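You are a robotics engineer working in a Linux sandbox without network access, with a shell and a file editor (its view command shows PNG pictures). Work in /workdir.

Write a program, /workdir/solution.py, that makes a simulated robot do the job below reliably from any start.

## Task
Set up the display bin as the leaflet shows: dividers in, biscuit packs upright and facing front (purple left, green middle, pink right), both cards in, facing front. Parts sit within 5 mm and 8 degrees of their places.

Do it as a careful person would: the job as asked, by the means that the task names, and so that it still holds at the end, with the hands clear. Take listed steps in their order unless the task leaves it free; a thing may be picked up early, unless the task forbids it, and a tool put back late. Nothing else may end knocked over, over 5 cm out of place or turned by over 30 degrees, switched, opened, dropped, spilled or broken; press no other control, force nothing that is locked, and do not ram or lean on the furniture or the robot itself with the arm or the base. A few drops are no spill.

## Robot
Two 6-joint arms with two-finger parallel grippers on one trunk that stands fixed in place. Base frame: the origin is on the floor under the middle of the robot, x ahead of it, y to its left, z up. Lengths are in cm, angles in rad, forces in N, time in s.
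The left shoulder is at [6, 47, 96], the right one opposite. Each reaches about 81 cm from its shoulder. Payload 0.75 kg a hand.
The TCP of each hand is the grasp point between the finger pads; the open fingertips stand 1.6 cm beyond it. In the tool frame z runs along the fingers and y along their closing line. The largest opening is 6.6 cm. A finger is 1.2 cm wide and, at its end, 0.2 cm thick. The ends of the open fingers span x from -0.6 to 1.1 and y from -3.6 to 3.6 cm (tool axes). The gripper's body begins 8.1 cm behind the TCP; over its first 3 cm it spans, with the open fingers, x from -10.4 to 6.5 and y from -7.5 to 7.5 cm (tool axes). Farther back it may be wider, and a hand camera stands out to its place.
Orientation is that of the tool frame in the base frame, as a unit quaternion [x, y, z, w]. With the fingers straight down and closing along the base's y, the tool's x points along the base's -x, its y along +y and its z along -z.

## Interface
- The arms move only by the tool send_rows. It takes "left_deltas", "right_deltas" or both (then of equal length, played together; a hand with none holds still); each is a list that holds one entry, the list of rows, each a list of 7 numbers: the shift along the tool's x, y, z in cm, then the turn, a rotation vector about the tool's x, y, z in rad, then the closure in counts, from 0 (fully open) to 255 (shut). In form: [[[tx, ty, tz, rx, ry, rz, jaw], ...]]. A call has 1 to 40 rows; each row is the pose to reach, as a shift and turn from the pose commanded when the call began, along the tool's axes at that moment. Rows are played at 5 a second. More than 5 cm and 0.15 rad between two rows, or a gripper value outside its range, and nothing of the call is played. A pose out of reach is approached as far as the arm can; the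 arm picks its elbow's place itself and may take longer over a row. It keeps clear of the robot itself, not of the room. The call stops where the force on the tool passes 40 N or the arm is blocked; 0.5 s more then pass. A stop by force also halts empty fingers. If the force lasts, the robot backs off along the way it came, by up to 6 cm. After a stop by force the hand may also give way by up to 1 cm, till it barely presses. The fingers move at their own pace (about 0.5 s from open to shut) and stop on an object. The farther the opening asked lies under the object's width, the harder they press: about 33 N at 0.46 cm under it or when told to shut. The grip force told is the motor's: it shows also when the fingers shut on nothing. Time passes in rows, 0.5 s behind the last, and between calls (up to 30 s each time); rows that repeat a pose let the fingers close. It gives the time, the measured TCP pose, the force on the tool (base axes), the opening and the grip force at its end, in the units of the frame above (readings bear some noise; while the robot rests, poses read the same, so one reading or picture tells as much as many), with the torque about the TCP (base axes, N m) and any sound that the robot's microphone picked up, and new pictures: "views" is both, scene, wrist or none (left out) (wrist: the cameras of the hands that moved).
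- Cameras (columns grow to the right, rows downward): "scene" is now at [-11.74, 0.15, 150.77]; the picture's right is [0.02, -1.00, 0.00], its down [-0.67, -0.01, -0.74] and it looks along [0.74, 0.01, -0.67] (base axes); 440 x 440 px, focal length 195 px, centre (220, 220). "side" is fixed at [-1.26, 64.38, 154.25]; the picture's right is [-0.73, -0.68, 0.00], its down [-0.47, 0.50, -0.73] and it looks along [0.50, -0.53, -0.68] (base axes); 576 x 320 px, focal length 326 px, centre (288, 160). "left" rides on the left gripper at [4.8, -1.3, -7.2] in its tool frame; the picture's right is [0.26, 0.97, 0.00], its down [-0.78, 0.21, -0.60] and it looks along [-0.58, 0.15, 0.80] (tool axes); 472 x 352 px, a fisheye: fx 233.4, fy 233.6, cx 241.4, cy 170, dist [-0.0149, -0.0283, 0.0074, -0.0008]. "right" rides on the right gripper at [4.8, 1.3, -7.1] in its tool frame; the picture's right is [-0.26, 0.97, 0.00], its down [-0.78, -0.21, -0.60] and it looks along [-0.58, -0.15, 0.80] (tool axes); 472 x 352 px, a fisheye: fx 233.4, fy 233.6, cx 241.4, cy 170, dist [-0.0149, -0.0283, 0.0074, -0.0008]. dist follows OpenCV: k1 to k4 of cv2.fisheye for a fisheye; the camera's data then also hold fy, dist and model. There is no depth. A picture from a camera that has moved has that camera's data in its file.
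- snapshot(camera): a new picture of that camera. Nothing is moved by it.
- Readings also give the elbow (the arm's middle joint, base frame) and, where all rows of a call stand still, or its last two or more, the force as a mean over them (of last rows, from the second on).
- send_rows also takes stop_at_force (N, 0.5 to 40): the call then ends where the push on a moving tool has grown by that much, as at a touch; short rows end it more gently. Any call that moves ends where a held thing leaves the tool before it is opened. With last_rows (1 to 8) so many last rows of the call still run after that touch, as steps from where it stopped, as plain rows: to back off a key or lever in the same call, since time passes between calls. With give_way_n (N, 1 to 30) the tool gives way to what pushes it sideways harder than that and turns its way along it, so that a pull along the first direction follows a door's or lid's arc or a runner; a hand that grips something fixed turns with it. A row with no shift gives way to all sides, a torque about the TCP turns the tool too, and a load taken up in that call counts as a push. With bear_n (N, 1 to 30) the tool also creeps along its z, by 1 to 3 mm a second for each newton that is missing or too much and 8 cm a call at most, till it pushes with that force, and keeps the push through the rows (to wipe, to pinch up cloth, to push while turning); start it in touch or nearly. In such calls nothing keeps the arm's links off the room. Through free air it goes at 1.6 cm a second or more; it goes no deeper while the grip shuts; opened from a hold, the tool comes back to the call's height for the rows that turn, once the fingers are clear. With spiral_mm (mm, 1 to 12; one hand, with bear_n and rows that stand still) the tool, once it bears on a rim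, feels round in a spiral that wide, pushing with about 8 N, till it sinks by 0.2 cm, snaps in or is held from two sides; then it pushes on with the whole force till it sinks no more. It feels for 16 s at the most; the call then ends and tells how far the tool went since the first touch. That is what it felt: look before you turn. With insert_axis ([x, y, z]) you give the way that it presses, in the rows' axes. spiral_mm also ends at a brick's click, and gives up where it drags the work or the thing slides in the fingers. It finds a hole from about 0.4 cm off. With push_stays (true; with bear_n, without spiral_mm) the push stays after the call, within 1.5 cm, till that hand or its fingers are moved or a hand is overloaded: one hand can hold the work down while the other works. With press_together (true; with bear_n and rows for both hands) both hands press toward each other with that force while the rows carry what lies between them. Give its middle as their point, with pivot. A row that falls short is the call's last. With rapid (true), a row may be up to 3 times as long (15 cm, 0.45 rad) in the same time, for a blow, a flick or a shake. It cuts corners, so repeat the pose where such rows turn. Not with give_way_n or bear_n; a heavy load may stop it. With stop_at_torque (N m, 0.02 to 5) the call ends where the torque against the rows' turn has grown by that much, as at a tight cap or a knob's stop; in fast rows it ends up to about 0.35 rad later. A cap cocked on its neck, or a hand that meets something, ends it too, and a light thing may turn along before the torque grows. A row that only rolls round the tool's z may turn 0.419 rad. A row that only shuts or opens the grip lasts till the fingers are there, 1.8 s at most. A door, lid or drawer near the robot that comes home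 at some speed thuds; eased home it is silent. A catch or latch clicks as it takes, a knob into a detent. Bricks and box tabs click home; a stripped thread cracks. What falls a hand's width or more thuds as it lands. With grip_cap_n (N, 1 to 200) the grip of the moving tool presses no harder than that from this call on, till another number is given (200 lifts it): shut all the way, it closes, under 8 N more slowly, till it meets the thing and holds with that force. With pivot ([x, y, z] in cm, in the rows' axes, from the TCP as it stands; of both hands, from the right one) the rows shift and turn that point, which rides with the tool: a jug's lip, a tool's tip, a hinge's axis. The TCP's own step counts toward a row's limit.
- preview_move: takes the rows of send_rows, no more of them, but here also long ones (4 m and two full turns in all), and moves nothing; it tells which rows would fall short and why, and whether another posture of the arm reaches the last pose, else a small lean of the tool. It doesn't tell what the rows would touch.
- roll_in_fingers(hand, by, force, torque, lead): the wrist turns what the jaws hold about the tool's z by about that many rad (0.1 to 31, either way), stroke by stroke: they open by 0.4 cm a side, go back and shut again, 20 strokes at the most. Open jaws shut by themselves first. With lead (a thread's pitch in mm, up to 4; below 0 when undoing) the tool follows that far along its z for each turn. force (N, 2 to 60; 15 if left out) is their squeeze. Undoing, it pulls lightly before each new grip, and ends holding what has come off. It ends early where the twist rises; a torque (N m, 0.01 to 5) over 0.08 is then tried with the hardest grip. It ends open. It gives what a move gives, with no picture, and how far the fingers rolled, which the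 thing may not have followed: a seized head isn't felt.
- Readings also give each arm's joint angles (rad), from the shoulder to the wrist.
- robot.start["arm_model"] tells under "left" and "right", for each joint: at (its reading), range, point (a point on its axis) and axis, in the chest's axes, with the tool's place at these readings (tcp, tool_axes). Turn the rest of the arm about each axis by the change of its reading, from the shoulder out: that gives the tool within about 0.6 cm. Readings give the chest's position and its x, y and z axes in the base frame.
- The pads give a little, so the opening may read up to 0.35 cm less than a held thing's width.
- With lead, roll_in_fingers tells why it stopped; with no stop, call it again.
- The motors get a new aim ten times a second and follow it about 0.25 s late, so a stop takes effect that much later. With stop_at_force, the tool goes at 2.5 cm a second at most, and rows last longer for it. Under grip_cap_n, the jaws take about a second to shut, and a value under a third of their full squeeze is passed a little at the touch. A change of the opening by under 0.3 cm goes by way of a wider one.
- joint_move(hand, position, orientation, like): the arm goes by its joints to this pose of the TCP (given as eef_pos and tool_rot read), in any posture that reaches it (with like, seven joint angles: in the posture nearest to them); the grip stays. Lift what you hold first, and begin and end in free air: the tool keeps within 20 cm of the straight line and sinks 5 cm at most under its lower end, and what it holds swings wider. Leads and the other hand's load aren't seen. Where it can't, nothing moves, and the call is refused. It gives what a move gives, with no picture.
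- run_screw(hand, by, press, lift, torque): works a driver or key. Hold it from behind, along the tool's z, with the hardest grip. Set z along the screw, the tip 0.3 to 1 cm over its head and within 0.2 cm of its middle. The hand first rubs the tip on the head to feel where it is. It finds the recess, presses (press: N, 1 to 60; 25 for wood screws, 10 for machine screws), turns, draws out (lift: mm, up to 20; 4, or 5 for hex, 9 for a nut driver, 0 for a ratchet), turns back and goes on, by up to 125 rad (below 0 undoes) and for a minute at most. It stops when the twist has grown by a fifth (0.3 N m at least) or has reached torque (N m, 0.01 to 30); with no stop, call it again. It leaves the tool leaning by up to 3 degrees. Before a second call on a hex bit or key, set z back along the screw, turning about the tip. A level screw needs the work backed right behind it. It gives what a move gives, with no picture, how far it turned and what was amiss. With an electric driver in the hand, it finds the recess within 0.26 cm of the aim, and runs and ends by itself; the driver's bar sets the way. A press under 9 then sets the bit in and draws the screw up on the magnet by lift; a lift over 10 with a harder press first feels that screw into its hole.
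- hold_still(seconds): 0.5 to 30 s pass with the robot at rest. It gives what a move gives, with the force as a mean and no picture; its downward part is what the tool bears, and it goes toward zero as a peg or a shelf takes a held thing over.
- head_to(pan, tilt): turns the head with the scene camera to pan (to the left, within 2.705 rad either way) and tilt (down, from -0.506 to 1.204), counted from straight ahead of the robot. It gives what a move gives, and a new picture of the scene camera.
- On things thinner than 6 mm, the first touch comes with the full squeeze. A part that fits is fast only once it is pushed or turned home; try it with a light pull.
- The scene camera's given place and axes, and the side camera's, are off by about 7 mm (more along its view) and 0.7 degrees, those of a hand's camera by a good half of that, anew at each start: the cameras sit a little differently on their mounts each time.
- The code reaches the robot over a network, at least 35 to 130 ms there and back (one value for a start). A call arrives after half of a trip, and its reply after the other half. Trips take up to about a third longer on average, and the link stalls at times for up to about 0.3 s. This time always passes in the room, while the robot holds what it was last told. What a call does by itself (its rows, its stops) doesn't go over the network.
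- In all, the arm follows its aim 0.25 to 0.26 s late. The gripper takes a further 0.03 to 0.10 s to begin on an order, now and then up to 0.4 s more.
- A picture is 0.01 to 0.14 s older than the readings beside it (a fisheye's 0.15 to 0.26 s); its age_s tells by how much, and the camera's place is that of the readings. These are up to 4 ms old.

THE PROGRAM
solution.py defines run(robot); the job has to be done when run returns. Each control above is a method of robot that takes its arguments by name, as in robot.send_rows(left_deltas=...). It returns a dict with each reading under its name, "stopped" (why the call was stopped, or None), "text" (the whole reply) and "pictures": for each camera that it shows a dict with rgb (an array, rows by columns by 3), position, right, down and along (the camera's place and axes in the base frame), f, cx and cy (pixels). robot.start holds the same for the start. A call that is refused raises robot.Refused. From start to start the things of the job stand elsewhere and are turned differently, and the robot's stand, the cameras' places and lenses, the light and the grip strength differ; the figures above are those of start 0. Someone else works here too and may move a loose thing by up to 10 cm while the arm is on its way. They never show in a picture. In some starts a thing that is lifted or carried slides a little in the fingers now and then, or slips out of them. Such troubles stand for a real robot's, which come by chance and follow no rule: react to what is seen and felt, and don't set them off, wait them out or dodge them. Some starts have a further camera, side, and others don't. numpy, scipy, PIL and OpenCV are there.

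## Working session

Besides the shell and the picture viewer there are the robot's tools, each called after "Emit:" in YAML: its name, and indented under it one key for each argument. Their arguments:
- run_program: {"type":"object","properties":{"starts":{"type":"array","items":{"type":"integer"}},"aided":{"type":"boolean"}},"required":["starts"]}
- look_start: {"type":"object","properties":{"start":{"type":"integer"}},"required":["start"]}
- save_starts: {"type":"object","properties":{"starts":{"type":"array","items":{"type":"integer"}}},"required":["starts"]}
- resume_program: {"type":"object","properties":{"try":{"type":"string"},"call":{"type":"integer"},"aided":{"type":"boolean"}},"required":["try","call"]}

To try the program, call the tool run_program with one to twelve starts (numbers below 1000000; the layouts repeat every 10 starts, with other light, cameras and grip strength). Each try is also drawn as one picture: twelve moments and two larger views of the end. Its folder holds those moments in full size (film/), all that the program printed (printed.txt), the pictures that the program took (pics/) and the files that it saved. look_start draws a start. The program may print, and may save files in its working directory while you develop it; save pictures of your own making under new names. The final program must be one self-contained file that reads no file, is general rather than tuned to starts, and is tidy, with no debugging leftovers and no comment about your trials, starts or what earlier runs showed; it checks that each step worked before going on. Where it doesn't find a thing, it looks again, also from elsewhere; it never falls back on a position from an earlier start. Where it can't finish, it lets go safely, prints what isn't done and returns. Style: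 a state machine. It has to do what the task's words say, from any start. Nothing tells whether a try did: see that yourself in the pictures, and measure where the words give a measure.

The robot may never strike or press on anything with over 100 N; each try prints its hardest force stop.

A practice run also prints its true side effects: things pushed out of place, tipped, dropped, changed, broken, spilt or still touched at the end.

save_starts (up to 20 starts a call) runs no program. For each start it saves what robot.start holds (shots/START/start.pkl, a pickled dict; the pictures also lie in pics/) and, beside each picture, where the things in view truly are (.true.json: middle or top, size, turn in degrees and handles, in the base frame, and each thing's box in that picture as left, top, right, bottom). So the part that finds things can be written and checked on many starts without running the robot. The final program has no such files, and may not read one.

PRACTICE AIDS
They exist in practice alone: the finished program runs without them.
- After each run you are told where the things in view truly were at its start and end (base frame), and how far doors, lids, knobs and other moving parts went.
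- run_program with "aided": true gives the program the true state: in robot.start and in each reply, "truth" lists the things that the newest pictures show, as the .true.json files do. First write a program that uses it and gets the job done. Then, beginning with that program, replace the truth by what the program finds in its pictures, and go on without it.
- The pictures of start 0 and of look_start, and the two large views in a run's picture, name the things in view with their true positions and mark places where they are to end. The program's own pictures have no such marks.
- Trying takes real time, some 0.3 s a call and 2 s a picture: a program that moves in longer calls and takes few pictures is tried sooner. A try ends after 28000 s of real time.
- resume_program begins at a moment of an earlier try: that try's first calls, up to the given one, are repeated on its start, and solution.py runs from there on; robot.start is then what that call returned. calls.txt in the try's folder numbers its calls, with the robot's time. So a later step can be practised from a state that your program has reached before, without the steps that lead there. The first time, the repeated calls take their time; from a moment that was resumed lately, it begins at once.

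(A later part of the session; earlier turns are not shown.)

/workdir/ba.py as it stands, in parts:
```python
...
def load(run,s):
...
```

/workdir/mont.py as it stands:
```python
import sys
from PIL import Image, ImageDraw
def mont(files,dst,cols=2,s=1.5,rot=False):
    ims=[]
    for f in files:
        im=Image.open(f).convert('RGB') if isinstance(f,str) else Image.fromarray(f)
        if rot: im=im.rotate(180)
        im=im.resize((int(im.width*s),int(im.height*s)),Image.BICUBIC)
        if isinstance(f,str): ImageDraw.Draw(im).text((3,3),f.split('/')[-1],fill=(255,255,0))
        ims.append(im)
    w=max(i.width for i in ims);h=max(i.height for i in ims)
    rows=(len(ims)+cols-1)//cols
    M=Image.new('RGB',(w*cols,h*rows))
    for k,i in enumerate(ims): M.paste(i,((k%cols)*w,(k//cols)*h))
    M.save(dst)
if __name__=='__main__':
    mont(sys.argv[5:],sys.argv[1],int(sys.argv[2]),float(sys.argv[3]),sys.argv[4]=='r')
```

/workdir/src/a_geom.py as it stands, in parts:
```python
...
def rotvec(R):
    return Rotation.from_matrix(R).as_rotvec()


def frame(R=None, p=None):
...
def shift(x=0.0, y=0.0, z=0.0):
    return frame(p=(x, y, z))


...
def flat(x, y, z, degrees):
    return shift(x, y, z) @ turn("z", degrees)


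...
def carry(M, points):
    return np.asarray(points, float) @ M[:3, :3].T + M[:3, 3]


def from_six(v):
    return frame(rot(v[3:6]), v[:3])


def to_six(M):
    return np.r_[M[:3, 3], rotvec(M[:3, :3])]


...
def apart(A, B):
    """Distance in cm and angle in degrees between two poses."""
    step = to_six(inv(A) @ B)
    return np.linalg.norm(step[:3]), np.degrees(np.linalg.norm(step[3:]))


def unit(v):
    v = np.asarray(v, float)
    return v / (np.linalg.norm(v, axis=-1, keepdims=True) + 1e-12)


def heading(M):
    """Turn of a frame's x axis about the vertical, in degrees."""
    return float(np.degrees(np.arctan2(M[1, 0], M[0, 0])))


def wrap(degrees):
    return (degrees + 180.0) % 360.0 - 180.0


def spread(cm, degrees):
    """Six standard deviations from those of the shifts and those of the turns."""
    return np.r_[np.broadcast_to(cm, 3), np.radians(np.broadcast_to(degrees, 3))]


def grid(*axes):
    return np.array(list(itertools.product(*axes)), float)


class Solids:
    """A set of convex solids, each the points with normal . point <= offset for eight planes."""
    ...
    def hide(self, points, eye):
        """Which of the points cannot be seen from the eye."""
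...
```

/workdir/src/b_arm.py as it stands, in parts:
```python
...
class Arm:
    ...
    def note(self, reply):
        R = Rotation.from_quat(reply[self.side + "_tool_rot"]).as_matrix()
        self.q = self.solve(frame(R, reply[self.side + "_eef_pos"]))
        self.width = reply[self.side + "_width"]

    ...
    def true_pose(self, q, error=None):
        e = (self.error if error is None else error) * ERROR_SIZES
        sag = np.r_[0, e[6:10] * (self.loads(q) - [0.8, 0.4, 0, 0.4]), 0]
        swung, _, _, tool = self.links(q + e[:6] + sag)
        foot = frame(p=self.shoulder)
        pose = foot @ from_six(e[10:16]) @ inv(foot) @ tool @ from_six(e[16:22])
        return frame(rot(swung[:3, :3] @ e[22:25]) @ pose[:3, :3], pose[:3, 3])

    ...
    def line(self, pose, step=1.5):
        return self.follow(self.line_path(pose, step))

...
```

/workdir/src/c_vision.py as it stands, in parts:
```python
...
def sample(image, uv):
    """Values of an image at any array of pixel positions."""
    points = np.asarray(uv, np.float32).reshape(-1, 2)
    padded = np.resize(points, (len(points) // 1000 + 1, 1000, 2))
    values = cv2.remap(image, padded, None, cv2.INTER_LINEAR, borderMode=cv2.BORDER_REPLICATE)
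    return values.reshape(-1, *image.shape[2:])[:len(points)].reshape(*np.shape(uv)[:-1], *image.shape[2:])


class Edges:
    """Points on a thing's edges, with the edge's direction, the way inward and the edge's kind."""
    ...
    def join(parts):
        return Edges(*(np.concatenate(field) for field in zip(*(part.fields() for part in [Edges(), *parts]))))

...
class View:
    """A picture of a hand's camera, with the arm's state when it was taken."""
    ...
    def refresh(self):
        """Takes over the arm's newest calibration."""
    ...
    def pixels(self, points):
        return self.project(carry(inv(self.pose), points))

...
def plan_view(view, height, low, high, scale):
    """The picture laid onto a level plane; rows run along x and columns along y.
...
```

View /workdir/v/b.png

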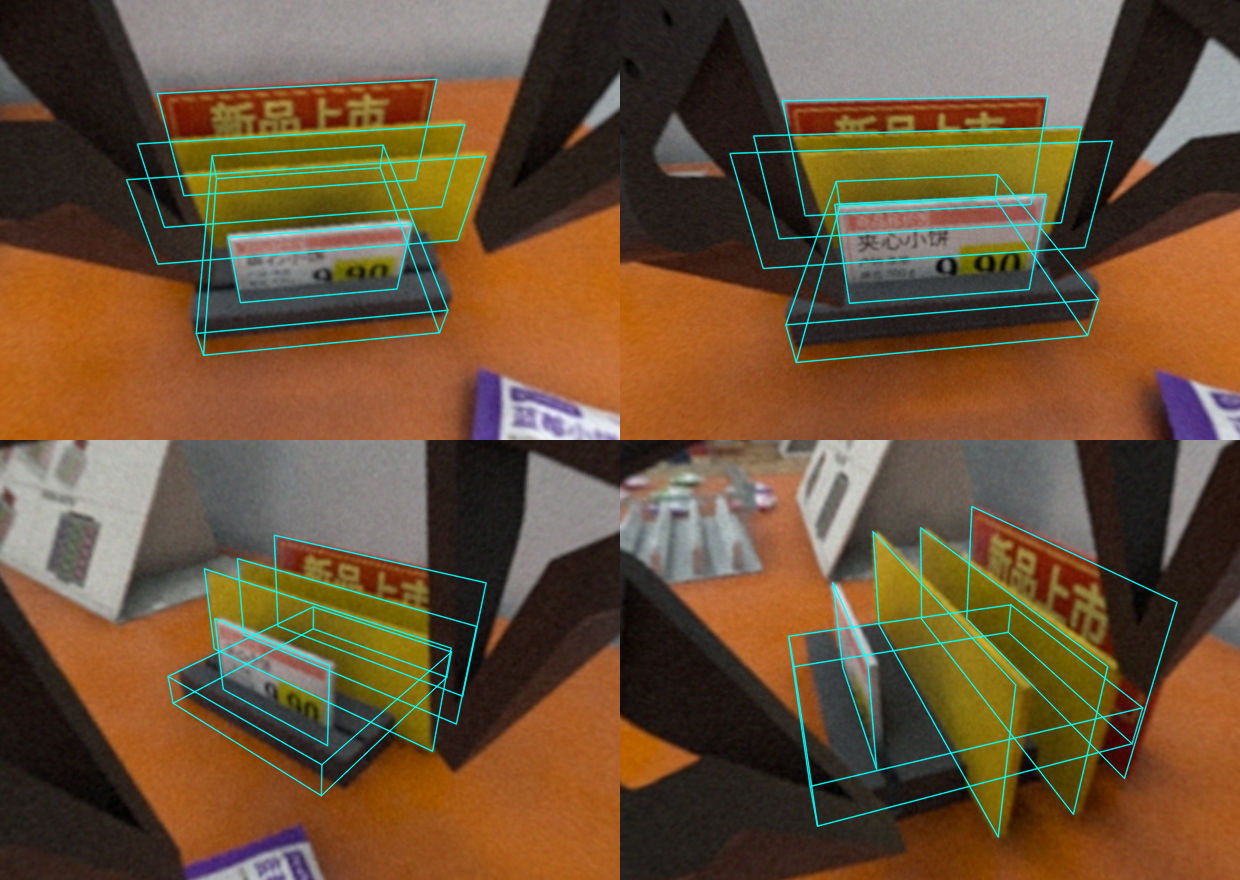

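```bash
cd /workdir
cat > src/d_shapes.py <<'EOF'
# ---------------------------------------------------------------- shapes

FLAVOURS = {"purple": (0.43, 0.27, 0.68), "green": (0.33, 0.62, 0.27), "pink": (0.93, 0.43, 0.63)}
PACK = np.array([3.8, 2.9, 1.05])
BISCUITS = ((-0.25, -1.28, 0.97), (1.38, -0.88, 1.11))
# Half sizes of the flat parts, and the kind of edge that they make.
PLATES = {"ticket": ([4.25, 2.5, 0.15], "white"), "divider": ([8.9, 3.1, 0.15], "yellow"),
          "header": ([8.0, 3.75, 0.15], "red")}
# The bin and the rack have x toward their back, y to the left and z up from the table.
UPRIGHT = frame(np.array([[0, 0, -1], [-1, 0, 0], [0, 1, 0]]))
RACK = np.array([6.1, 6.0, 2.0])
PITCH, RIB, EAVE, RIDGE, RIB_END, SLOT = 3.2, 0.43, 2.655, 3.48, 12.71, 4.265
FLOOR = np.array([9.42, 13.18, 0.2])


def finger_edges(width):
    parts = []
    for side in (1, -1):
        at = lambda x, out, z: [x, side * (width / 2 + out + 0.02), z]
        parts += [Edges.line(at(-0.24, 0, 1.35), at(-2.536, 0.636, -5), 16, [1, 0, 0], "dark"),
                  Edges.line(at(0.61, 0, 1.62), at(0.01, 0, 1.63), 5, [0, 0, -1], "dark"),
                  Edges.line(at(0.76, 0.256, 1.62), at(1.62, 1.94, -2.5), 14, [-1, -0.3 * side, 0], "dark")]
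    return Edges.join(parts)


def pillow(x, y):
    """Half the thickness of a pack."""
    return (PACK[2] * np.clip(1 - np.abs(x / 3.6) ** 2.2, 0, 1) ** 1.25
            * np.clip(1 - np.abs(y / 2.9) ** 8.6, 0, 1) ** 5.8)


def pack_print():
    """The edges of the print on a pack's face, with the face's normal at each."""
    parts = [Edges.line([2.82 * s, -2, 0], [2.82 * s, 2, 0], 8, [-s, 0, 0], "white") for s in (1, -1)]
    parts.append(Edges.line([-2.3, 1.55, 0], [0, 1.55, 0], 4, [0, -1, 0], "white"))
    for (x, y, radius), (first, last) in zip(BISCUITS, ((85, 310), (-105, 140))):
        angles = np.radians(np.linspace(first, last, 10))
        out = np.c_[np.cos(angles), np.sin(angles), 0 * angles]
        parts.append(Edges([x, y, 0] + radius * out, np.cross([0, 0, 1], out), out, ["white"] * 10))
    edges = Edges.join(parts)
    x, y, _ = edges.points.T
    edges.points[:, 2] = pillow(x, y)
    normals = unit(np.c_[pillow(x - 0.1, y) - pillow(x + 0.1, y), pillow(x, y - 0.1) - pillow(x, y + 0.1), 0 * x + 0.2])
    for direction in (edges.along, edges.inward):
        direction[:, 2] = -(direction[:, :2] * normals[:, :2]).sum(1) / normals[:, 2]
    return edges, normals


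PRINT, PRINT_NORMALS = pack_print()


def pack_shape(flavour):
    def shape(eye, view=None):
        parts = [PRINT[(unit(eye - PRINT.points) * PRINT_NORMALS).sum(1) > 0.4]]
        for s in (1, -1):
            if abs(eye[2]) > 0.65 * (3.75 - s * eye[0]):
                parts.append(Edges.line([3.75 * s, -2.6, 0], [3.75 * s, 2.6, 0], 8, [-s, 0, 0], flavour))
            if abs(eye[2]) > 0.9 * (2.87 - s * eye[1]):
                for end in (1, -1):
                    parts.append(Edges.line([3.0 * end, 2.87 * s, 0], [3.6 * end, 2.87 * s, 0], 2, [0, -s, 0], flavour))
        return Edges.join(parts)
    return shape


def outline(low, high, eye, kind, spacing=0.8):
    """The edges of a box that stand against what is behind it."""
    low, high, parts = np.asarray(low, float), np.asarray(high, float), []
    for axis in range(3):
        j, k = (axis + 1) % 3, (axis + 2) % 3
        for sj, sk in itertools.product((1, -1), repeat=2):
            a = low.copy()
            a[j], a[k] = (high if sj > 0 else low)[j], (high if sk > 0 else low)[k]
            b = a.copy()
            b[axis] = high[axis]
            count = int((high[axis] - low[axis]) / spacing)
            if count and (sj * (eye[j] - a[j]) > 0) != (sk * (eye[k] - a[k]) > 0):
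                parts.append(Edges.line(a, b, count, -sj * np.eye(3)[j] - sk * np.eye(3)[k], kind))
    return Edges.join(parts)


def plate_shape(kind):
    half, edge = PLATES[kind]
    return lambda eye, view=None: outline(np.negative(half), half, eye, edge, 0.5)


def rack_shape(eye, view=None):
    return outline(-RACK * [1, 1, 0], RACK, eye, "dark", 0.4)


def bin_model():
    """All edges of the bin's ribs and floor, the side of its rib that each is on, and its role."""
    parts, sides, roles = [], [], []

    def add(role, side, *line):
        parts.append(Edges.line(*line))
        sides.extend([side] * line[2])
        roles.extend([role] * line[2])

    for x, s in itertools.product((np.arange(6) - 2.5) * PITCH, (1, -1)):
        face, down = x + s * RIB, np.array([s * RIB, 0, EAVE - RIDGE])
        for a, b in ((0.4 - RIB_END, -SLOT - 0.7), (0.7 - SLOT, SLOT - 0.7), (SLOT + 0.7, RIB_END - 0.4)):
            add("ridge", s, [x, a, RIDGE], [x, b, RIDGE], 4, down, "light")
            add("roof", s, [face, a, EAVE], [face, b, EAVE], 4, -down, "light")
        for y, t in itertools.product((SLOT, -SLOT), (1, -1)):
            add("roof", s, [face, y + 0.19 * t, EAVE], [x, y + 0.4 * t, RIDGE], 2, [0, t, 0], "light")
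            add("face", s, [face, y + 0.15 * t, 1.0], [face, y + 0.15 * t, 2.5], 2, [0, t, 0], "light")
        for t in (1, -1):
            add("roof", s, [face, t * RIB_END, EAVE], [x, t * RIB_END, RIDGE], 2, [0, -t, 0], "grey")
            add("face", s, [face, t * RIB_END, 0.6], [face, t * RIB_END, EAVE], 3, [0, -t, 0], "grey")
    x, y, z = FLOOR
    for s in (1, -1):
        add("floor", 0, [0.5 - x, s * y, z], [x - 0.5, s * y, z], 14, [0, -s, 0], "grey")
        for t in (1, -1):
            add("floor", 0, [s * x, t * (y - 0.5), z], [s * x, t * 5.5, z], 6, [-s, 0, 0], "grey")
    return Edges.join(parts), np.array(sides), np.array(roles)


BIN_EDGES, BIN_SIDES, BIN_ROLES = bin_model()
RIBS = sum((Solids.box([x - RIB, -RIB_END, 0], [x + RIB, RIB_END, RIDGE],
                       [([s * (RIDGE - EAVE), 0, RIB], [x, 0, RIDGE]) for s in (1, -1)])
            for x in (np.arange(6) - 2.5) * PITCH), Solids())


def bin_shape(eye, view=None):
    points = BIN_EDGES.points
    sight = unit(eye - points)
    roof = lambda s: (sight[:, 0] * s * (RIDGE - EAVE) + sight[:, 2] * RIB) / np.hypot(RIDGE - EAVE, RIB)
    shows = np.select([BIN_ROLES == "ridge", BIN_ROLES == "roof", BIN_ROLES == "face"],
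                      [(roof(BIN_SIDES) > 0.25) & (roof(-BIN_SIDES) < 0), roof(BIN_SIDES) > 0.25,
                       sight[:, 0] * BIN_SIDES > 0.2], True)
    behind = points - sight * ((points[:, 2] - FLOOR[2]) / sight[:, 2])[:, None]
    against_table = (np.abs(behind[:, 1]) > FLOOR[1] + 0.15) & (sight[:, 1] * points[:, 1] < 0)
    shows &= (BIN_EDGES.kinds != "grey") | (BIN_ROLES == "floor") | against_table
    edges = BIN_EDGES[shows]
    return edges[~RIBS.hide(edges.points, eye)]


# ---------------------------------------------------------------- finding things on the table

TABLE_LOW, TABLE_HIGH = np.array([16.0, -62.0]), np.array([92.0, 62.0])


def pack_paper(x, y):
    """How white a pack's face is, from 0 to 1."""
    white = ((np.abs(x) < 2.82) & (np.abs(y) < 2.75)).astype(np.float32)
    white[(np.abs(x + 1.16) < 1.29) & (np.abs(y - 1.91) < 0.36)] = 0.25
    white[(np.abs(x + 0.5) < 1.85) & (np.abs(y - 0.86) < 0.41)] = 0.7
    for cx, cy, radius in BISCUITS:
        white[np.hypot(x - cx, y - cy) < radius] = 0.15
    return white


def peaks(score, radius, least):
    """Indices of the local maxima above a least value, best first."""
    top = (score >= cv2.dilate(score, np.ones((2 * radius + 1,) * 2, np.uint8))) & (score > least)
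    return sorted(map(tuple, np.argwhere(top)), key=lambda index: -score[index])


def flavour_at(view, pose):
    """The flavour whose colour the end bands of a pack at this pose have, or None."""
    bands = grid([-3.2, 3.2], np.linspace(-2.3, 2.3, 8), [0.1])
    paper = np.array([[-2.1, -0.9, 0], [-2.0, -1.6, 0], [-1.6, -2.0, 0], [1.0, 1.6, 0], [2.2, 0.9, 0], [0.7, 1.9, 0]])
    paper[:, 2] = pillow(paper[:, 0], paper[:, 1])
    white = np.median(sample(view.rgb, view.pixels(carry(pose, paper))), 0)
    colours = sample(view.rgb, view.pixels(carry(pose, bands))) / white
    chroma = colours - colours.mean(1, keepdims=True)
    for name, colour in FLAVOURS.items():
        tint = unit(np.subtract(colour, np.mean(colour)))
        if np.mean((unit(chroma) @ tint > 0.92) & (chroma @ tint > 0.1)) > 0.35:
            return name
    return None


def spot_packs(view, height, low=TABLE_LOW, high=TABLE_HIGH):
    """Rough poses of what looks like a pack lying face up with its middle at this height."""
    rgb, known, points = plan_view(view, height + 0.7, low, high, 3)
    image = np.sqrt(rgb.min(2))
    x, y = np.meshgrid(*[np.arange(-13, 14) / 3] * 2, indexing="ij")
    disc = (np.hypot(x, y) < 4.3).astype(np.float32)
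    disc /= disc.sum()
    level = cv2.filter2D(image, -1, disc)
    contrast = np.sqrt(np.maximum(cv2.filter2D(image * image, -1, disc) - level * level, 0) + 0.3)
    angles, scores = np.arange(0, 360, 15), []
    for c, s in zip(np.cos(np.radians(angles)), np.sin(np.radians(angles))):
        pattern = cv2.GaussianBlur(pack_paper(c * x + s * y, c * y - s * x), (0, 0), 0.9)
        pattern -= (pattern * disc).sum()
        scores.append(cv2.filter2D(image, -1, pattern * disc / np.sqrt((pattern ** 2 * disc).sum())))
    score = np.max(scores, 0) / contrast * (cv2.filter2D(known.astype(np.float32), -1, disc) > 0.85)
    return [flat(*points[index][:2], height, angles[np.argmax([s[index] for s in scores])])
            for index in peaks(score, 10, 0.55)]


def spot_bin(view, table):
    """Rough poses of grey patches as large as the bin."""
    rgb, known, points = plan_view(view, table + 2, TABLE_LOW, TABLE_HIGH, 1)
    grey = np.where(known, np.where(np.abs(KINDS["grey"](*cv2.split(rgb + 1))) < 0.3, 1, -1), 0).astype(np.float32)
    x, y = np.meshgrid(*[np.arange(-20, 21.0)] * 2, indexing="ij")
    angles, scores = np.arange(-42, 43, 6), []
    for c, s in zip(np.cos(np.radians(angles)), np.sin(np.radians(angles))):
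        outside = np.maximum(np.abs(c * x + s * y) - FLOOR[0], np.abs(c * y - s * x) - FLOOR[1])
        pattern = np.select([outside < 0, outside < 3.5], [1.0, -1.3])
        scores.append(cv2.filter2D(grey, -1, (pattern / np.abs(pattern).sum()).astype(np.float32)))
    return [flat(*points[index][:2], table, angles[np.argmax([s[index] for s in scores])])
            for index in peaks(np.max(scores, 0), 6, 0.45)]


def spot_rack(view, table):
    """Rough places of yellow patches as large as the dividers."""
    rgb, known, points = plan_view(view, table + 5.5, TABLE_LOW, TABLE_HIGH, 2)
    yellow = ((KINDS["yellow"](*cv2.split(rgb + 1)) > 0.45) & known).astype(np.uint8)
    count, labels, stats, _ = cv2.connectedComponentsWithStats(cv2.morphologyEx(yellow, cv2.MORPH_OPEN, np.ones((3, 3))))
    spots = []
    for label in np.argsort(-stats[1:, cv2.CC_STAT_AREA])[:2] + 1:
        patch = points[labels == label]
        if len(patch) > 120:
            x, y = np.linalg.eigh(np.cov(patch[:, :2].T))[1][:, 0]
            spots.append(flat(*patch.mean(0)[:2], table, np.degrees(np.arctan(y / x))))
    return spots


EOF
cat > src/e_world.py <<'EOF'
# ---------------------------------------------------------------- what is known


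class Thing:
    """Something of the job: its shape, its pose, and how high its origin is when it rests on the table."""

    def __init__(self, kind, shape, solids, pose, rest=0.0):
        self.kind, self.shape, self.solids, self.pose, self.rest = kind, shape, solids, pose, rest


class Calibration:
    """A Kalman filter over both arms' errors, the table's height and the things that lie still on it."""

    def __init__(self, arms, table):
        self.arms, self.marks = arms, []
        self.fixed = len(arms) * len(ERROR_SIZES) + 1
        self.mean = np.r_[np.zeros(self.fixed - 1), table]
        self.cov = np.eye(self.fixed)

    @property
    def table(self):
        return self.mean[self.fixed - 1]

    def terms(self, arm):
        first = self.arms.index(arm) * len(ERROR_SIZES)
        return slice(first, first + len(ERROR_SIZES))

    def place(self, thing):
        first = self.fixed + 3 * self.marks.index(thing)
        return slice(first, first + 3)

    def grow(self, mean, sigma):
        self.mean = np.r_[self.mean, mean]
        self.cov = np.pad(self.cov, (0, len(mean))) + np.diag(np.r_[np.zeros(len(self.cov)), sigma] ** 2)

    def shrink(self, part):
        self.mean = np.delete(self.mean, part)
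        self.cov = np.delete(np.delete(self.cov, part, 0), part, 1)

    def release(self, *things):
        """Forgets that things lie still (all of them if none is named)."""
        for thing in things or list(self.marks):
            if thing in self.marks:
                self.shrink(self.place(thing))
                self.marks.remove(thing)

    def effects(self, view):
        """The shift and turn of the view's camera for each error of its arm."""
        arm = view.arm
        poses = [arm.true_pose(view.q, arm.error + step) @ arm.mount
                 for step in np.r_[[0 * arm.error], 0.01 * np.eye(len(arm.error))]]
        return np.array([np.r_[(P - poses[0])[:3, 3], rotvec(P[:3, :3] @ poses[0][:3, :3].T)] for P in poses[1:]]).T / 0.01

    def doubt(self, view):
        """How far off the view's camera may be, in cm and in degrees."""
        J, terms = self.effects(view), self.terms(view.arm)
        sigma = np.sqrt(np.diag(J @ self.cov[terms, terms] @ J.T))
        return sigma[:3].max() + 0.05, np.degrees(sigma[3:].max()) + 0.1

    def fuse(self, view, sightings):
        """Takes in (thing, fit) pairs of one view. Returns the things that do rest flat on the table."""
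        arm, effects, to_camera = view.arm, self.effects(view), inv(view.pose)
        for thing, fit in sightings:
            if thing not in self.marks:
                self.marks.append(thing)
                self.grow([*fit.pose[:2, 3], heading(fit.pose)], [20, 20, 60])
        self.grow(np.zeros(6), spread(0.05, 0.1))

        def camera(mean):
            pose = arm.true_pose(view.q, mean[self.terms(arm)]) @ arm.mount
            return frame(rot(mean[-3:]) @ pose[:3, :3], pose[:3, 3] + mean[-6:-3])

        def resting(thing, mean):
            x, y, degrees = mean[self.place(thing)]
            return flat(x, y, mean[self.fixed - 1] + thing.rest, degrees)

        def update(thing, seen, noise):
            mean = self.mean
            for _ in range(3):
                eye, pose = camera(mean), resting(thing, mean)
                lever = np.eye(6)
                lever[:3, 3:] = np.cross(np.eye(3), pose[:3, 3] - eye[:3, 3]).T
                J = np.zeros((6, len(mean)))
                J[:, self.terms(arm)], J[:, -6:], J[2, self.fixed - 1] = lever @ effects, lever, -1
                J[[0, 1, 5], self.place(thing)] = -np.diag([1, 1, np.radians(1)])
                J = np.kron(np.eye(2), pose[:3, :3].T) @ J
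                miss = to_six(inv(pose) @ eye @ seen) - J @ (mean - self.mean)
                weight = np.linalg.inv(J @ self.cov @ J.T + noise)
                gain = self.cov @ J.T @ weight
                mean = self.mean - gain @ miss
            if miss @ weight @ miss > 25:
                return False
            self.mean, self.cov = mean, self.cov - gain @ J @ self.cov
            self.cov = (self.cov + self.cov.T) / 2
            return True

        agreed = []
        for thing, fit in sorted(sightings, key=lambda pair: -pair[1].hits):
            noise = np.linalg.inv(fit.information + np.diag(spread(5.0, 20.0) ** -2))
            seen = to_camera @ fit.pose @ from_six(-noise @ fit.slope)
            noise = noise + np.diag(spread(0.04, 0.2 if thing.kind == "bin" else 0.8) ** 2)
            if not update(thing, seen, noise):
                part = self.place(thing)
                self.cov[part, part] += np.diag([20.0, 20.0, 60.0]) ** 2
                if not update(thing, seen, noise):
                    thing.pose = fit.pose
                    continue
            agreed.append(thing)
        view.pose = camera(self.mean)
        view.eye = view.pose[:3, 3]
        self.shrink(slice(-6, None))
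        for thing, _ in sightings:
            if thing not in agreed:
                self.release(thing)
        for thing in self.marks:
            thing.pose = resting(thing, self.mean)
        for each in self.arms:
            each.error = self.mean[self.terms(each)]
        return agreed


def calibrate_mount(arm, views):
    """Finds where the camera truly sits on the hand from the fingers in its pictures."""
    to_camera = inv(arm.mount)
    fit = Fit(lambda eye, view: finger_edges(view.width).at(to_camera), views, arm.mount, spread(0.4, 0.4),
              (30, 25, 20, 14, 10, 6, 4, 3, 3), own=True)
    if fit.score > 0.5:
        arm.mount = arm.mount @ inv(fit.pose) @ arm.mount
    return fit.score > 0.5


EOF
cat > devtools.py <<'EOF'
"""development helpers: loading the sources, recording, snapshots, drawing"""
import glob, pickle, os, sys, json, types, numpy as np, cv2
np.set_printoptions(precision=2,suppress=True,linewidth=170)
NS={}
def source(): return ''.join(open(f).read() for f in sorted(glob.glob('/workdir/src/*.py')))
def load_src(g):
    for f in sorted(glob.glob('/workdir/src/*.py')): exec(compile(open(f).read(),f,'exec'),g)
    NS['g']=g
def truth(s):
    seen={}
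    for c in ['scene','side','left','right']:
        try: d=json.load(open(f'/workdir/shots/{s%10}/pics/000_{c}.true.json'))
        except Exception: continue
        for t in d['things']: seen[(t['name'],tuple(t['centre']))]=t
    return list(seen.values())
def paint(view,items,s=1.5,gam=.8):
    """items: (shape, pose[, colour])"""
    g=NS['g']; im=cv2.resize((255*(np.clip(view.rgb-6,0,255)/255.)**gam).astype(np.uint8),None,fx=s,fy=s,interpolation=cv2.INTER_CUBIC)
    for it in items:
        e=it[0](g['carry'](g['inv'](it[1]),view.pose[:3,3]),view).at(it[1])
        if not len(e.points): continue
        uv=view.pixels(e.points); fr=g['sample'](view.free,uv)>.99
        for a,f in zip(uv,fr):
            if f: cv2.circle(im,tuple(((a+.5)*s*16-8).astype(int)),14,it[2] if len(it)>2 else (0,255,255),-1,cv2.LINE_AA,4)
    return im
EOF
cat > t1.py <<'EOF'
from devtools import *
from mont import mont
import time
load_src(globals())
class Fake: pass
for run,s in(('008_start0',0),('008_start3',3)):
    st,log=pickle.load(open(f'runs/{run}/log.pkl','rb')); r=Fake(); r.start=st
    arms=[Arm(r,h) for h in('left','right')]; V=[]
    for t,o,c in log:
        for a in arms:
            if a.side in o.get('pictures',{}) and (t[0]=='c' or t=='jaw0'): a.note(o); V.append(View(a,o['pictures'][a.side]))
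    for a in arms: t0=time.time(); print(calibrate_mount(a,[v for v in V if v.arm is a][:4]),to_six(a.mount),time.time()-t0)
    cal=Calibration(arms,74.); packs=[]; bin_=None; ims=[]
    for v in V:
        t0=time.time(); v.refresh(); cm,deg=cal.doubt(v); S=[]; info=[]
        for guess in spot_packs(v,cal.table+1.03):
            fl=flavour_at(v,guess)
            if fl is None: info.append('-'); continue
            dist=np.linalg.norm(guess[:3,3]-v.eye); dz=cm+dist*np.radians(deg)*.7
            f=Fit(pack_shape(fl),[v],guess,spread([1+dz,1+dz,dz],[deg+1,deg+1,8]),(5,4,3,2.5)); info.append('%s%.2f'%(fl[:2],f.score))
            if f.score<.6 or f.count<35: continue
            near=[p for p in packs if p.kind==fl and apart(p.pose,f.pose)[0]<4.5]
            if not near: near=[Thing(fl,pack_shape(fl),None,f.pose,1.03)]; packs+=near
            S.append((near[0],f))
        ok=cal.fuse(v,S); t1=time.time(); v.refresh(); cm2,deg2=cal.doubt(v)
        G=[bin_.pose] if bin_ else spot_bin(v,cal.table)[:1]; bs=''
        if G:
            F=[Fit(bin_shape,[v],G[0]@shift(dx),spread([1,1,.3],[.5,.5,4]),(10,7,5,3,2.5)) for dx in ((0,) if bin_ else (-2,0,2))]; f=max(F,key=lambda f:f.hits); bs='bin %.2f/%d'%(f.score,f.count)
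            if f.score>.55 and f.hits>80:
                bin_=bin_ or Thing('bin',bin_shape,None,f.pose); bs+=str(len(cal.fuse(v,[(bin_,f)])))
        if s==0: print(v.arm.side[0],'%.2f %.2f'%(cm,deg),len(ok),len(S),' '.join(info),bs,'t %.2f %.2f'%(t1-t0,time.time()-t1))
    print('table',cal.table,'bin',bin_.pose[:2,3],heading(bin_.pose),len(packs),[np.degrees(a.error[:6]*ERROR_SIZES[:6]) for a in arms])
    E=[]
    for t in truth(s):
        if 'pack' in t['name']:
            p=min(packs,key=lambda p:np.linalg.norm(p.pose[:3,3]-t['centre'])); E.append([*(p.pose[:3,3]-t['centre']),wrap(heading(p.pose)-t['yaw'])]); assert {'b':'purple','m':'green','s':'pink'}[t['name'][0]]==p.kind
    print(np.array(E).T)
EOF
python3 t1.py
```

```text
True [ 4.73 -1.26 -7.25 -0.55 -0.41  1.27] 0.05935025215148926
True [ 5.04  1.39 -8.18 -0.45 -0.58  1.76] 0.053711891174316406
r 1.00 3.72 3 3 pi1.00 pi0.90 gr0.95 - - - - - -  t 0.16 0.02
r 1.05 3.46 3 3 gr1.00 pu0.91 - pi0.74 - - -  t 0.15 0.03
r 0.86 1.63 0 0 - - bin 0.79/2171 t 0.12 0.07
r 1.03 1.60 1 1 pu0.89 - - bin 0.85/2261 t 0.13 0.03
r 0.99 1.43 2 2 - pi1.00 pu0.93 gr0.59 - - - bin 0.81/8 t 0.15 0.02
r 0.80 1.39 4 4 pu0.87 pi0.91 pu0.73 pi0.77 - - bin 0.89/2241 t 0.16 0.03
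r 1.06 1.35 1 1 pu0.86 - - bin 0.66/95 t 0.13 0.02
r 0.97 1.32 2 2 pu0.95 pi0.94 - - - bin 0.74/23 t 0.13 0.02
r 0.88 1.31 3 3 pu0.91 pi0.95 pi1.00 - - - - - - bin 0.77/84 t 0.15 0.02
r 1.07 1.28 4 4 pu0.98 pi1.00 pi0.92 gr0.92 bin 0.86/2401 t 0.15 0.03
r 0.86 1.28 2 2 gr1.00 pi0.98 - - bin 0.78/2181 t 0.15 0.03
r 0.98 1.27 1 1 pi0.92 - - - - - bin 0.84/2601 t 0.13 0.03
r 1.08 1.26 1 1 pi0.93 - bin 0.61/1541 t 0.13 0.03
r 1.10 1.26 2 2 pi0.98 gr0.98 - pi0.25 - - bin 0.62/91 t 0.15 0.02
r 0.90 1.26 4 4 pu0.85 pi0.97 pu0.90 pi0.97 - - bin 0.83/83 t 0.18 0.03
r 1.09 1.26 1 1 - - - pi0.93 - - bin 0.62/1501 t 0.14 0.03
r 1.05 1.26 2 2 pi0.86 pi0.79 bin 0.66/1641 t 0.14 0.03
r 1.06 1.24 1 1 pi0.98 - bin 0.85/2051 t 0.13 0.03
r 0.96 1.23 2 2 pi0.80 pu0.80 - - - - bin 0.87/1731 t 0.14 0.04
r 0.92 1.23 1 1 pu0.98 - - - - bin 0.70/45 t 0.14 0.02
r 1.00 1.23 1 1 pu0.96 - - - bin 0.87/2181 t 0.13 0.03
r 1.06 1.22 2 2 pi1.00 - - pi0.71 bin 0.68/1461 t 0.14 0.03
r 0.84 1.22 5 5 pi0.96 pu0.91 gr1.00 pu0.91 pi0.97 - bin 0.81/38 t 0.16 0.02
r 0.83 1.22 2 2 pi0.86 pu0.89 - - bin 0.82/2511 t 0.14 0.03
r 0.85 1.22 2 2 pi0.88 - - pi0.96 - bin 0.83/1771 t 0.14 0.03
l 1.03 3.72 4 4 pu0.98 pu0.90 pi0.92 gr0.96 - - - - - bin 1.00/26 t 0.16 0.02
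l 0.50 0.84 2 2 gr0.93 pi0.96 - - - - - bin 0.83/81 t 0.14 0.02
l 0.55 0.64 2 2 pu0.96 - - pi0.62 - bin 0.82/2181 t 0.14 0.04
l 0.46 0.48 2 2 pi0.92 pu0.98 pi0.47 - - - - - bin 0.67/1241 t 0.15 0.03
l 0.46 0.48 3 3 pu0.94 pi0.80 pi0.82 bin 0.73/45 t 0.16 0.02
l 0.41 0.46 1 1 pu0.66 - - - - bin 0.86/2181 t 0.14 0.04
l 0.38 0.56 3 3 pu0.96 pi0.74 pu0.83 - - bin 0.86/80 t 0.16 0.03
l 0.42 0.46 0 0 - - - bin 0.80/1531 t 0.13 0.04
l 0.39 0.45 3 3 pu0.97 pi0.96 pu0.98 - - bin 0.82/1241 t 0.16 0.03
l 0.42 0.44 1 1 - pi0.89 - - - - bin 0.87/1391 t 0.14 0.03
l 0.44 0.45 0 0 - pi0.51 - bin 0.76/1971 t 0.14 0.03
l 0.40 0.44 0 0 pi0.89 bin 0.80/2481 t 0.14 0.04
l 0.39 0.44 4 4 pu0.98 pi0.93 gr0.92 - pi0.78 - - - - - - bin 0.83/2041 t 0.16 0.03
l 0.40 0.45 1 1 pu0.98 - - - - bin 0.86/1081 t 0.14 0.04
l 0.38 0.46 2 2 pi0.80 pi0.64 - - bin 0.90/2691 t 0.15 0.03
l 0.37 0.43 4 4 pu0.91 pi0.81 pi0.89 pi0.96 - bin 0.89/2061 t 0.15 0.03
l 0.42 0.43 4 4 gr1.00 pu0.98 pi0.94 - pu0.95 - - - bin 0.69/102 t 0.16 0.02
l 0.44 0.44 4 4 pi1.00 pu0.98 gr0.96 pu0.95 - - - bin 0.79/1331 t 0.16 0.03
l 0.45 0.44 1 1 pi0.97 pu0.45 - bin 0.52/175 t 0.14 0.03
l 0.42 0.43 3 3 pu0.96 gr0.98 pu1.00 - - bin 0.77/1691 t 0.16 0.03
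l 0.42 0.43 3 3 pu1.00 pi0.99 pu0.98 pu0.38 - - bin 0.75/2131 t 0.16 0.03
l 0.37 0.43 1 1 pu0.89 - - bin 0.83/2111 t 0.14 0.03
l 0.44 0.43 5 5 pu0.84 pu0.96 pu0.73 pi0.83 gr1.00 - - bin 0.60/123 t 0.18 0.02
l 0.40 0.43 2 2 pu0.72 gr0.83 - - - - bin 0.81/1961 t 0.14 0.03
l 0.40 0.43 4 4 pu1.00 pi0.98 pu0.97 pi0.82 - - bin 0.85/1311 t 0.16 0.03
table 74.22873239206663 bin [52.06 -0.64] -0.47791102977294464 13 [array([ 0.96, -0.06, -0.44, -4.68, -0.73,  2.34]), array([ 0.06,  0.3 ,  0.13, -1.66, -0.02,  0.56])]
[[ -0.24   0.45   0.46  -0.04   0.34  -0.11   0.48  -0.2    0.18   0.27   0.46   0.1 ]
 [ -0.51  -0.68  -0.87  -0.27  -0.73  -0.46  -0.82  -0.5  -17.52  -1.08  -0.71  -0.45]
 [  0.26   0.26   0.26   0.26   0.26   0.26   0.26   0.26   0.26   0.26   0.26   0.26]
 [  0.45  -0.87  -0.11   0.    -0.18  -0.44  -0.52  -1.05  -0.52  -0.06   0.54  -0.67]]
True [ 4.25 -1.31 -6.07 -0.55 -0.42  1.27] 0.04749011993408203
True [ 5.    1.27 -7.43 -0.44 -0.58  1.76] 0.04785490036010742
table 74.2321136989998 bin [51.28 -0.35] -0.5214848816611649 14 [array([ 0.32, -0.19, -0.13, -2.63,  0.63,  1.56]), array([-0.93, -0.14,  0.21,  1.98,  2.59, -2.83])]
[[-1.03 -0.38 -0.38 -0.83 -0.36 -0.87 -0.29 -0.98  8.38 -0.22 -0.31 -0.77]
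 [-0.15 -0.27 -0.65 -0.12 -0.42 -0.26 -0.5  -0.06 -4.69 -0.59 -0.4  -0.21]
 [ 0.26  0.26  0.26  0.26  0.26  0.26  0.26  0.26  0.26  0.26  0.26  0.26]
 [-0.57 -0.38 -0.15  0.12 -0.08 -0.73 -0.42 -0.55  1.05  0.05 -0.55 -0.56]]
```

```bash
cd /workdir; ls; ls src runs; wc -l src/*
```

```text
an1.py
an10.py
an2.py
an3.py
an4.py
an5.py
an6.py
an7.py
an8.py
an9.py
ba.py
ba2.py
ba3.pkl
ba3.py
base_explore.py
devtools.py
dv.py
edge0.py
exp1.py
finger.pkl
fitfinger.py
hyst.pkl
mont.py
pics
runs
shots
solution.py
src
start0
t1.py
up.py
v
runs:
002_start1
003_start0
004_start0
005_start0
006_start0
008_start0
008_start3
009_start0
009_start4

src:
a_geom.py
b_arm.py
c_vision.py
d_shapes.py
e_world.py
  138 src/a_geom.py
  185 src/b_arm.py
  186 src/c_vision.py
  220 src/d_shapes.py
  131 src/e_world.py
  860 total
```

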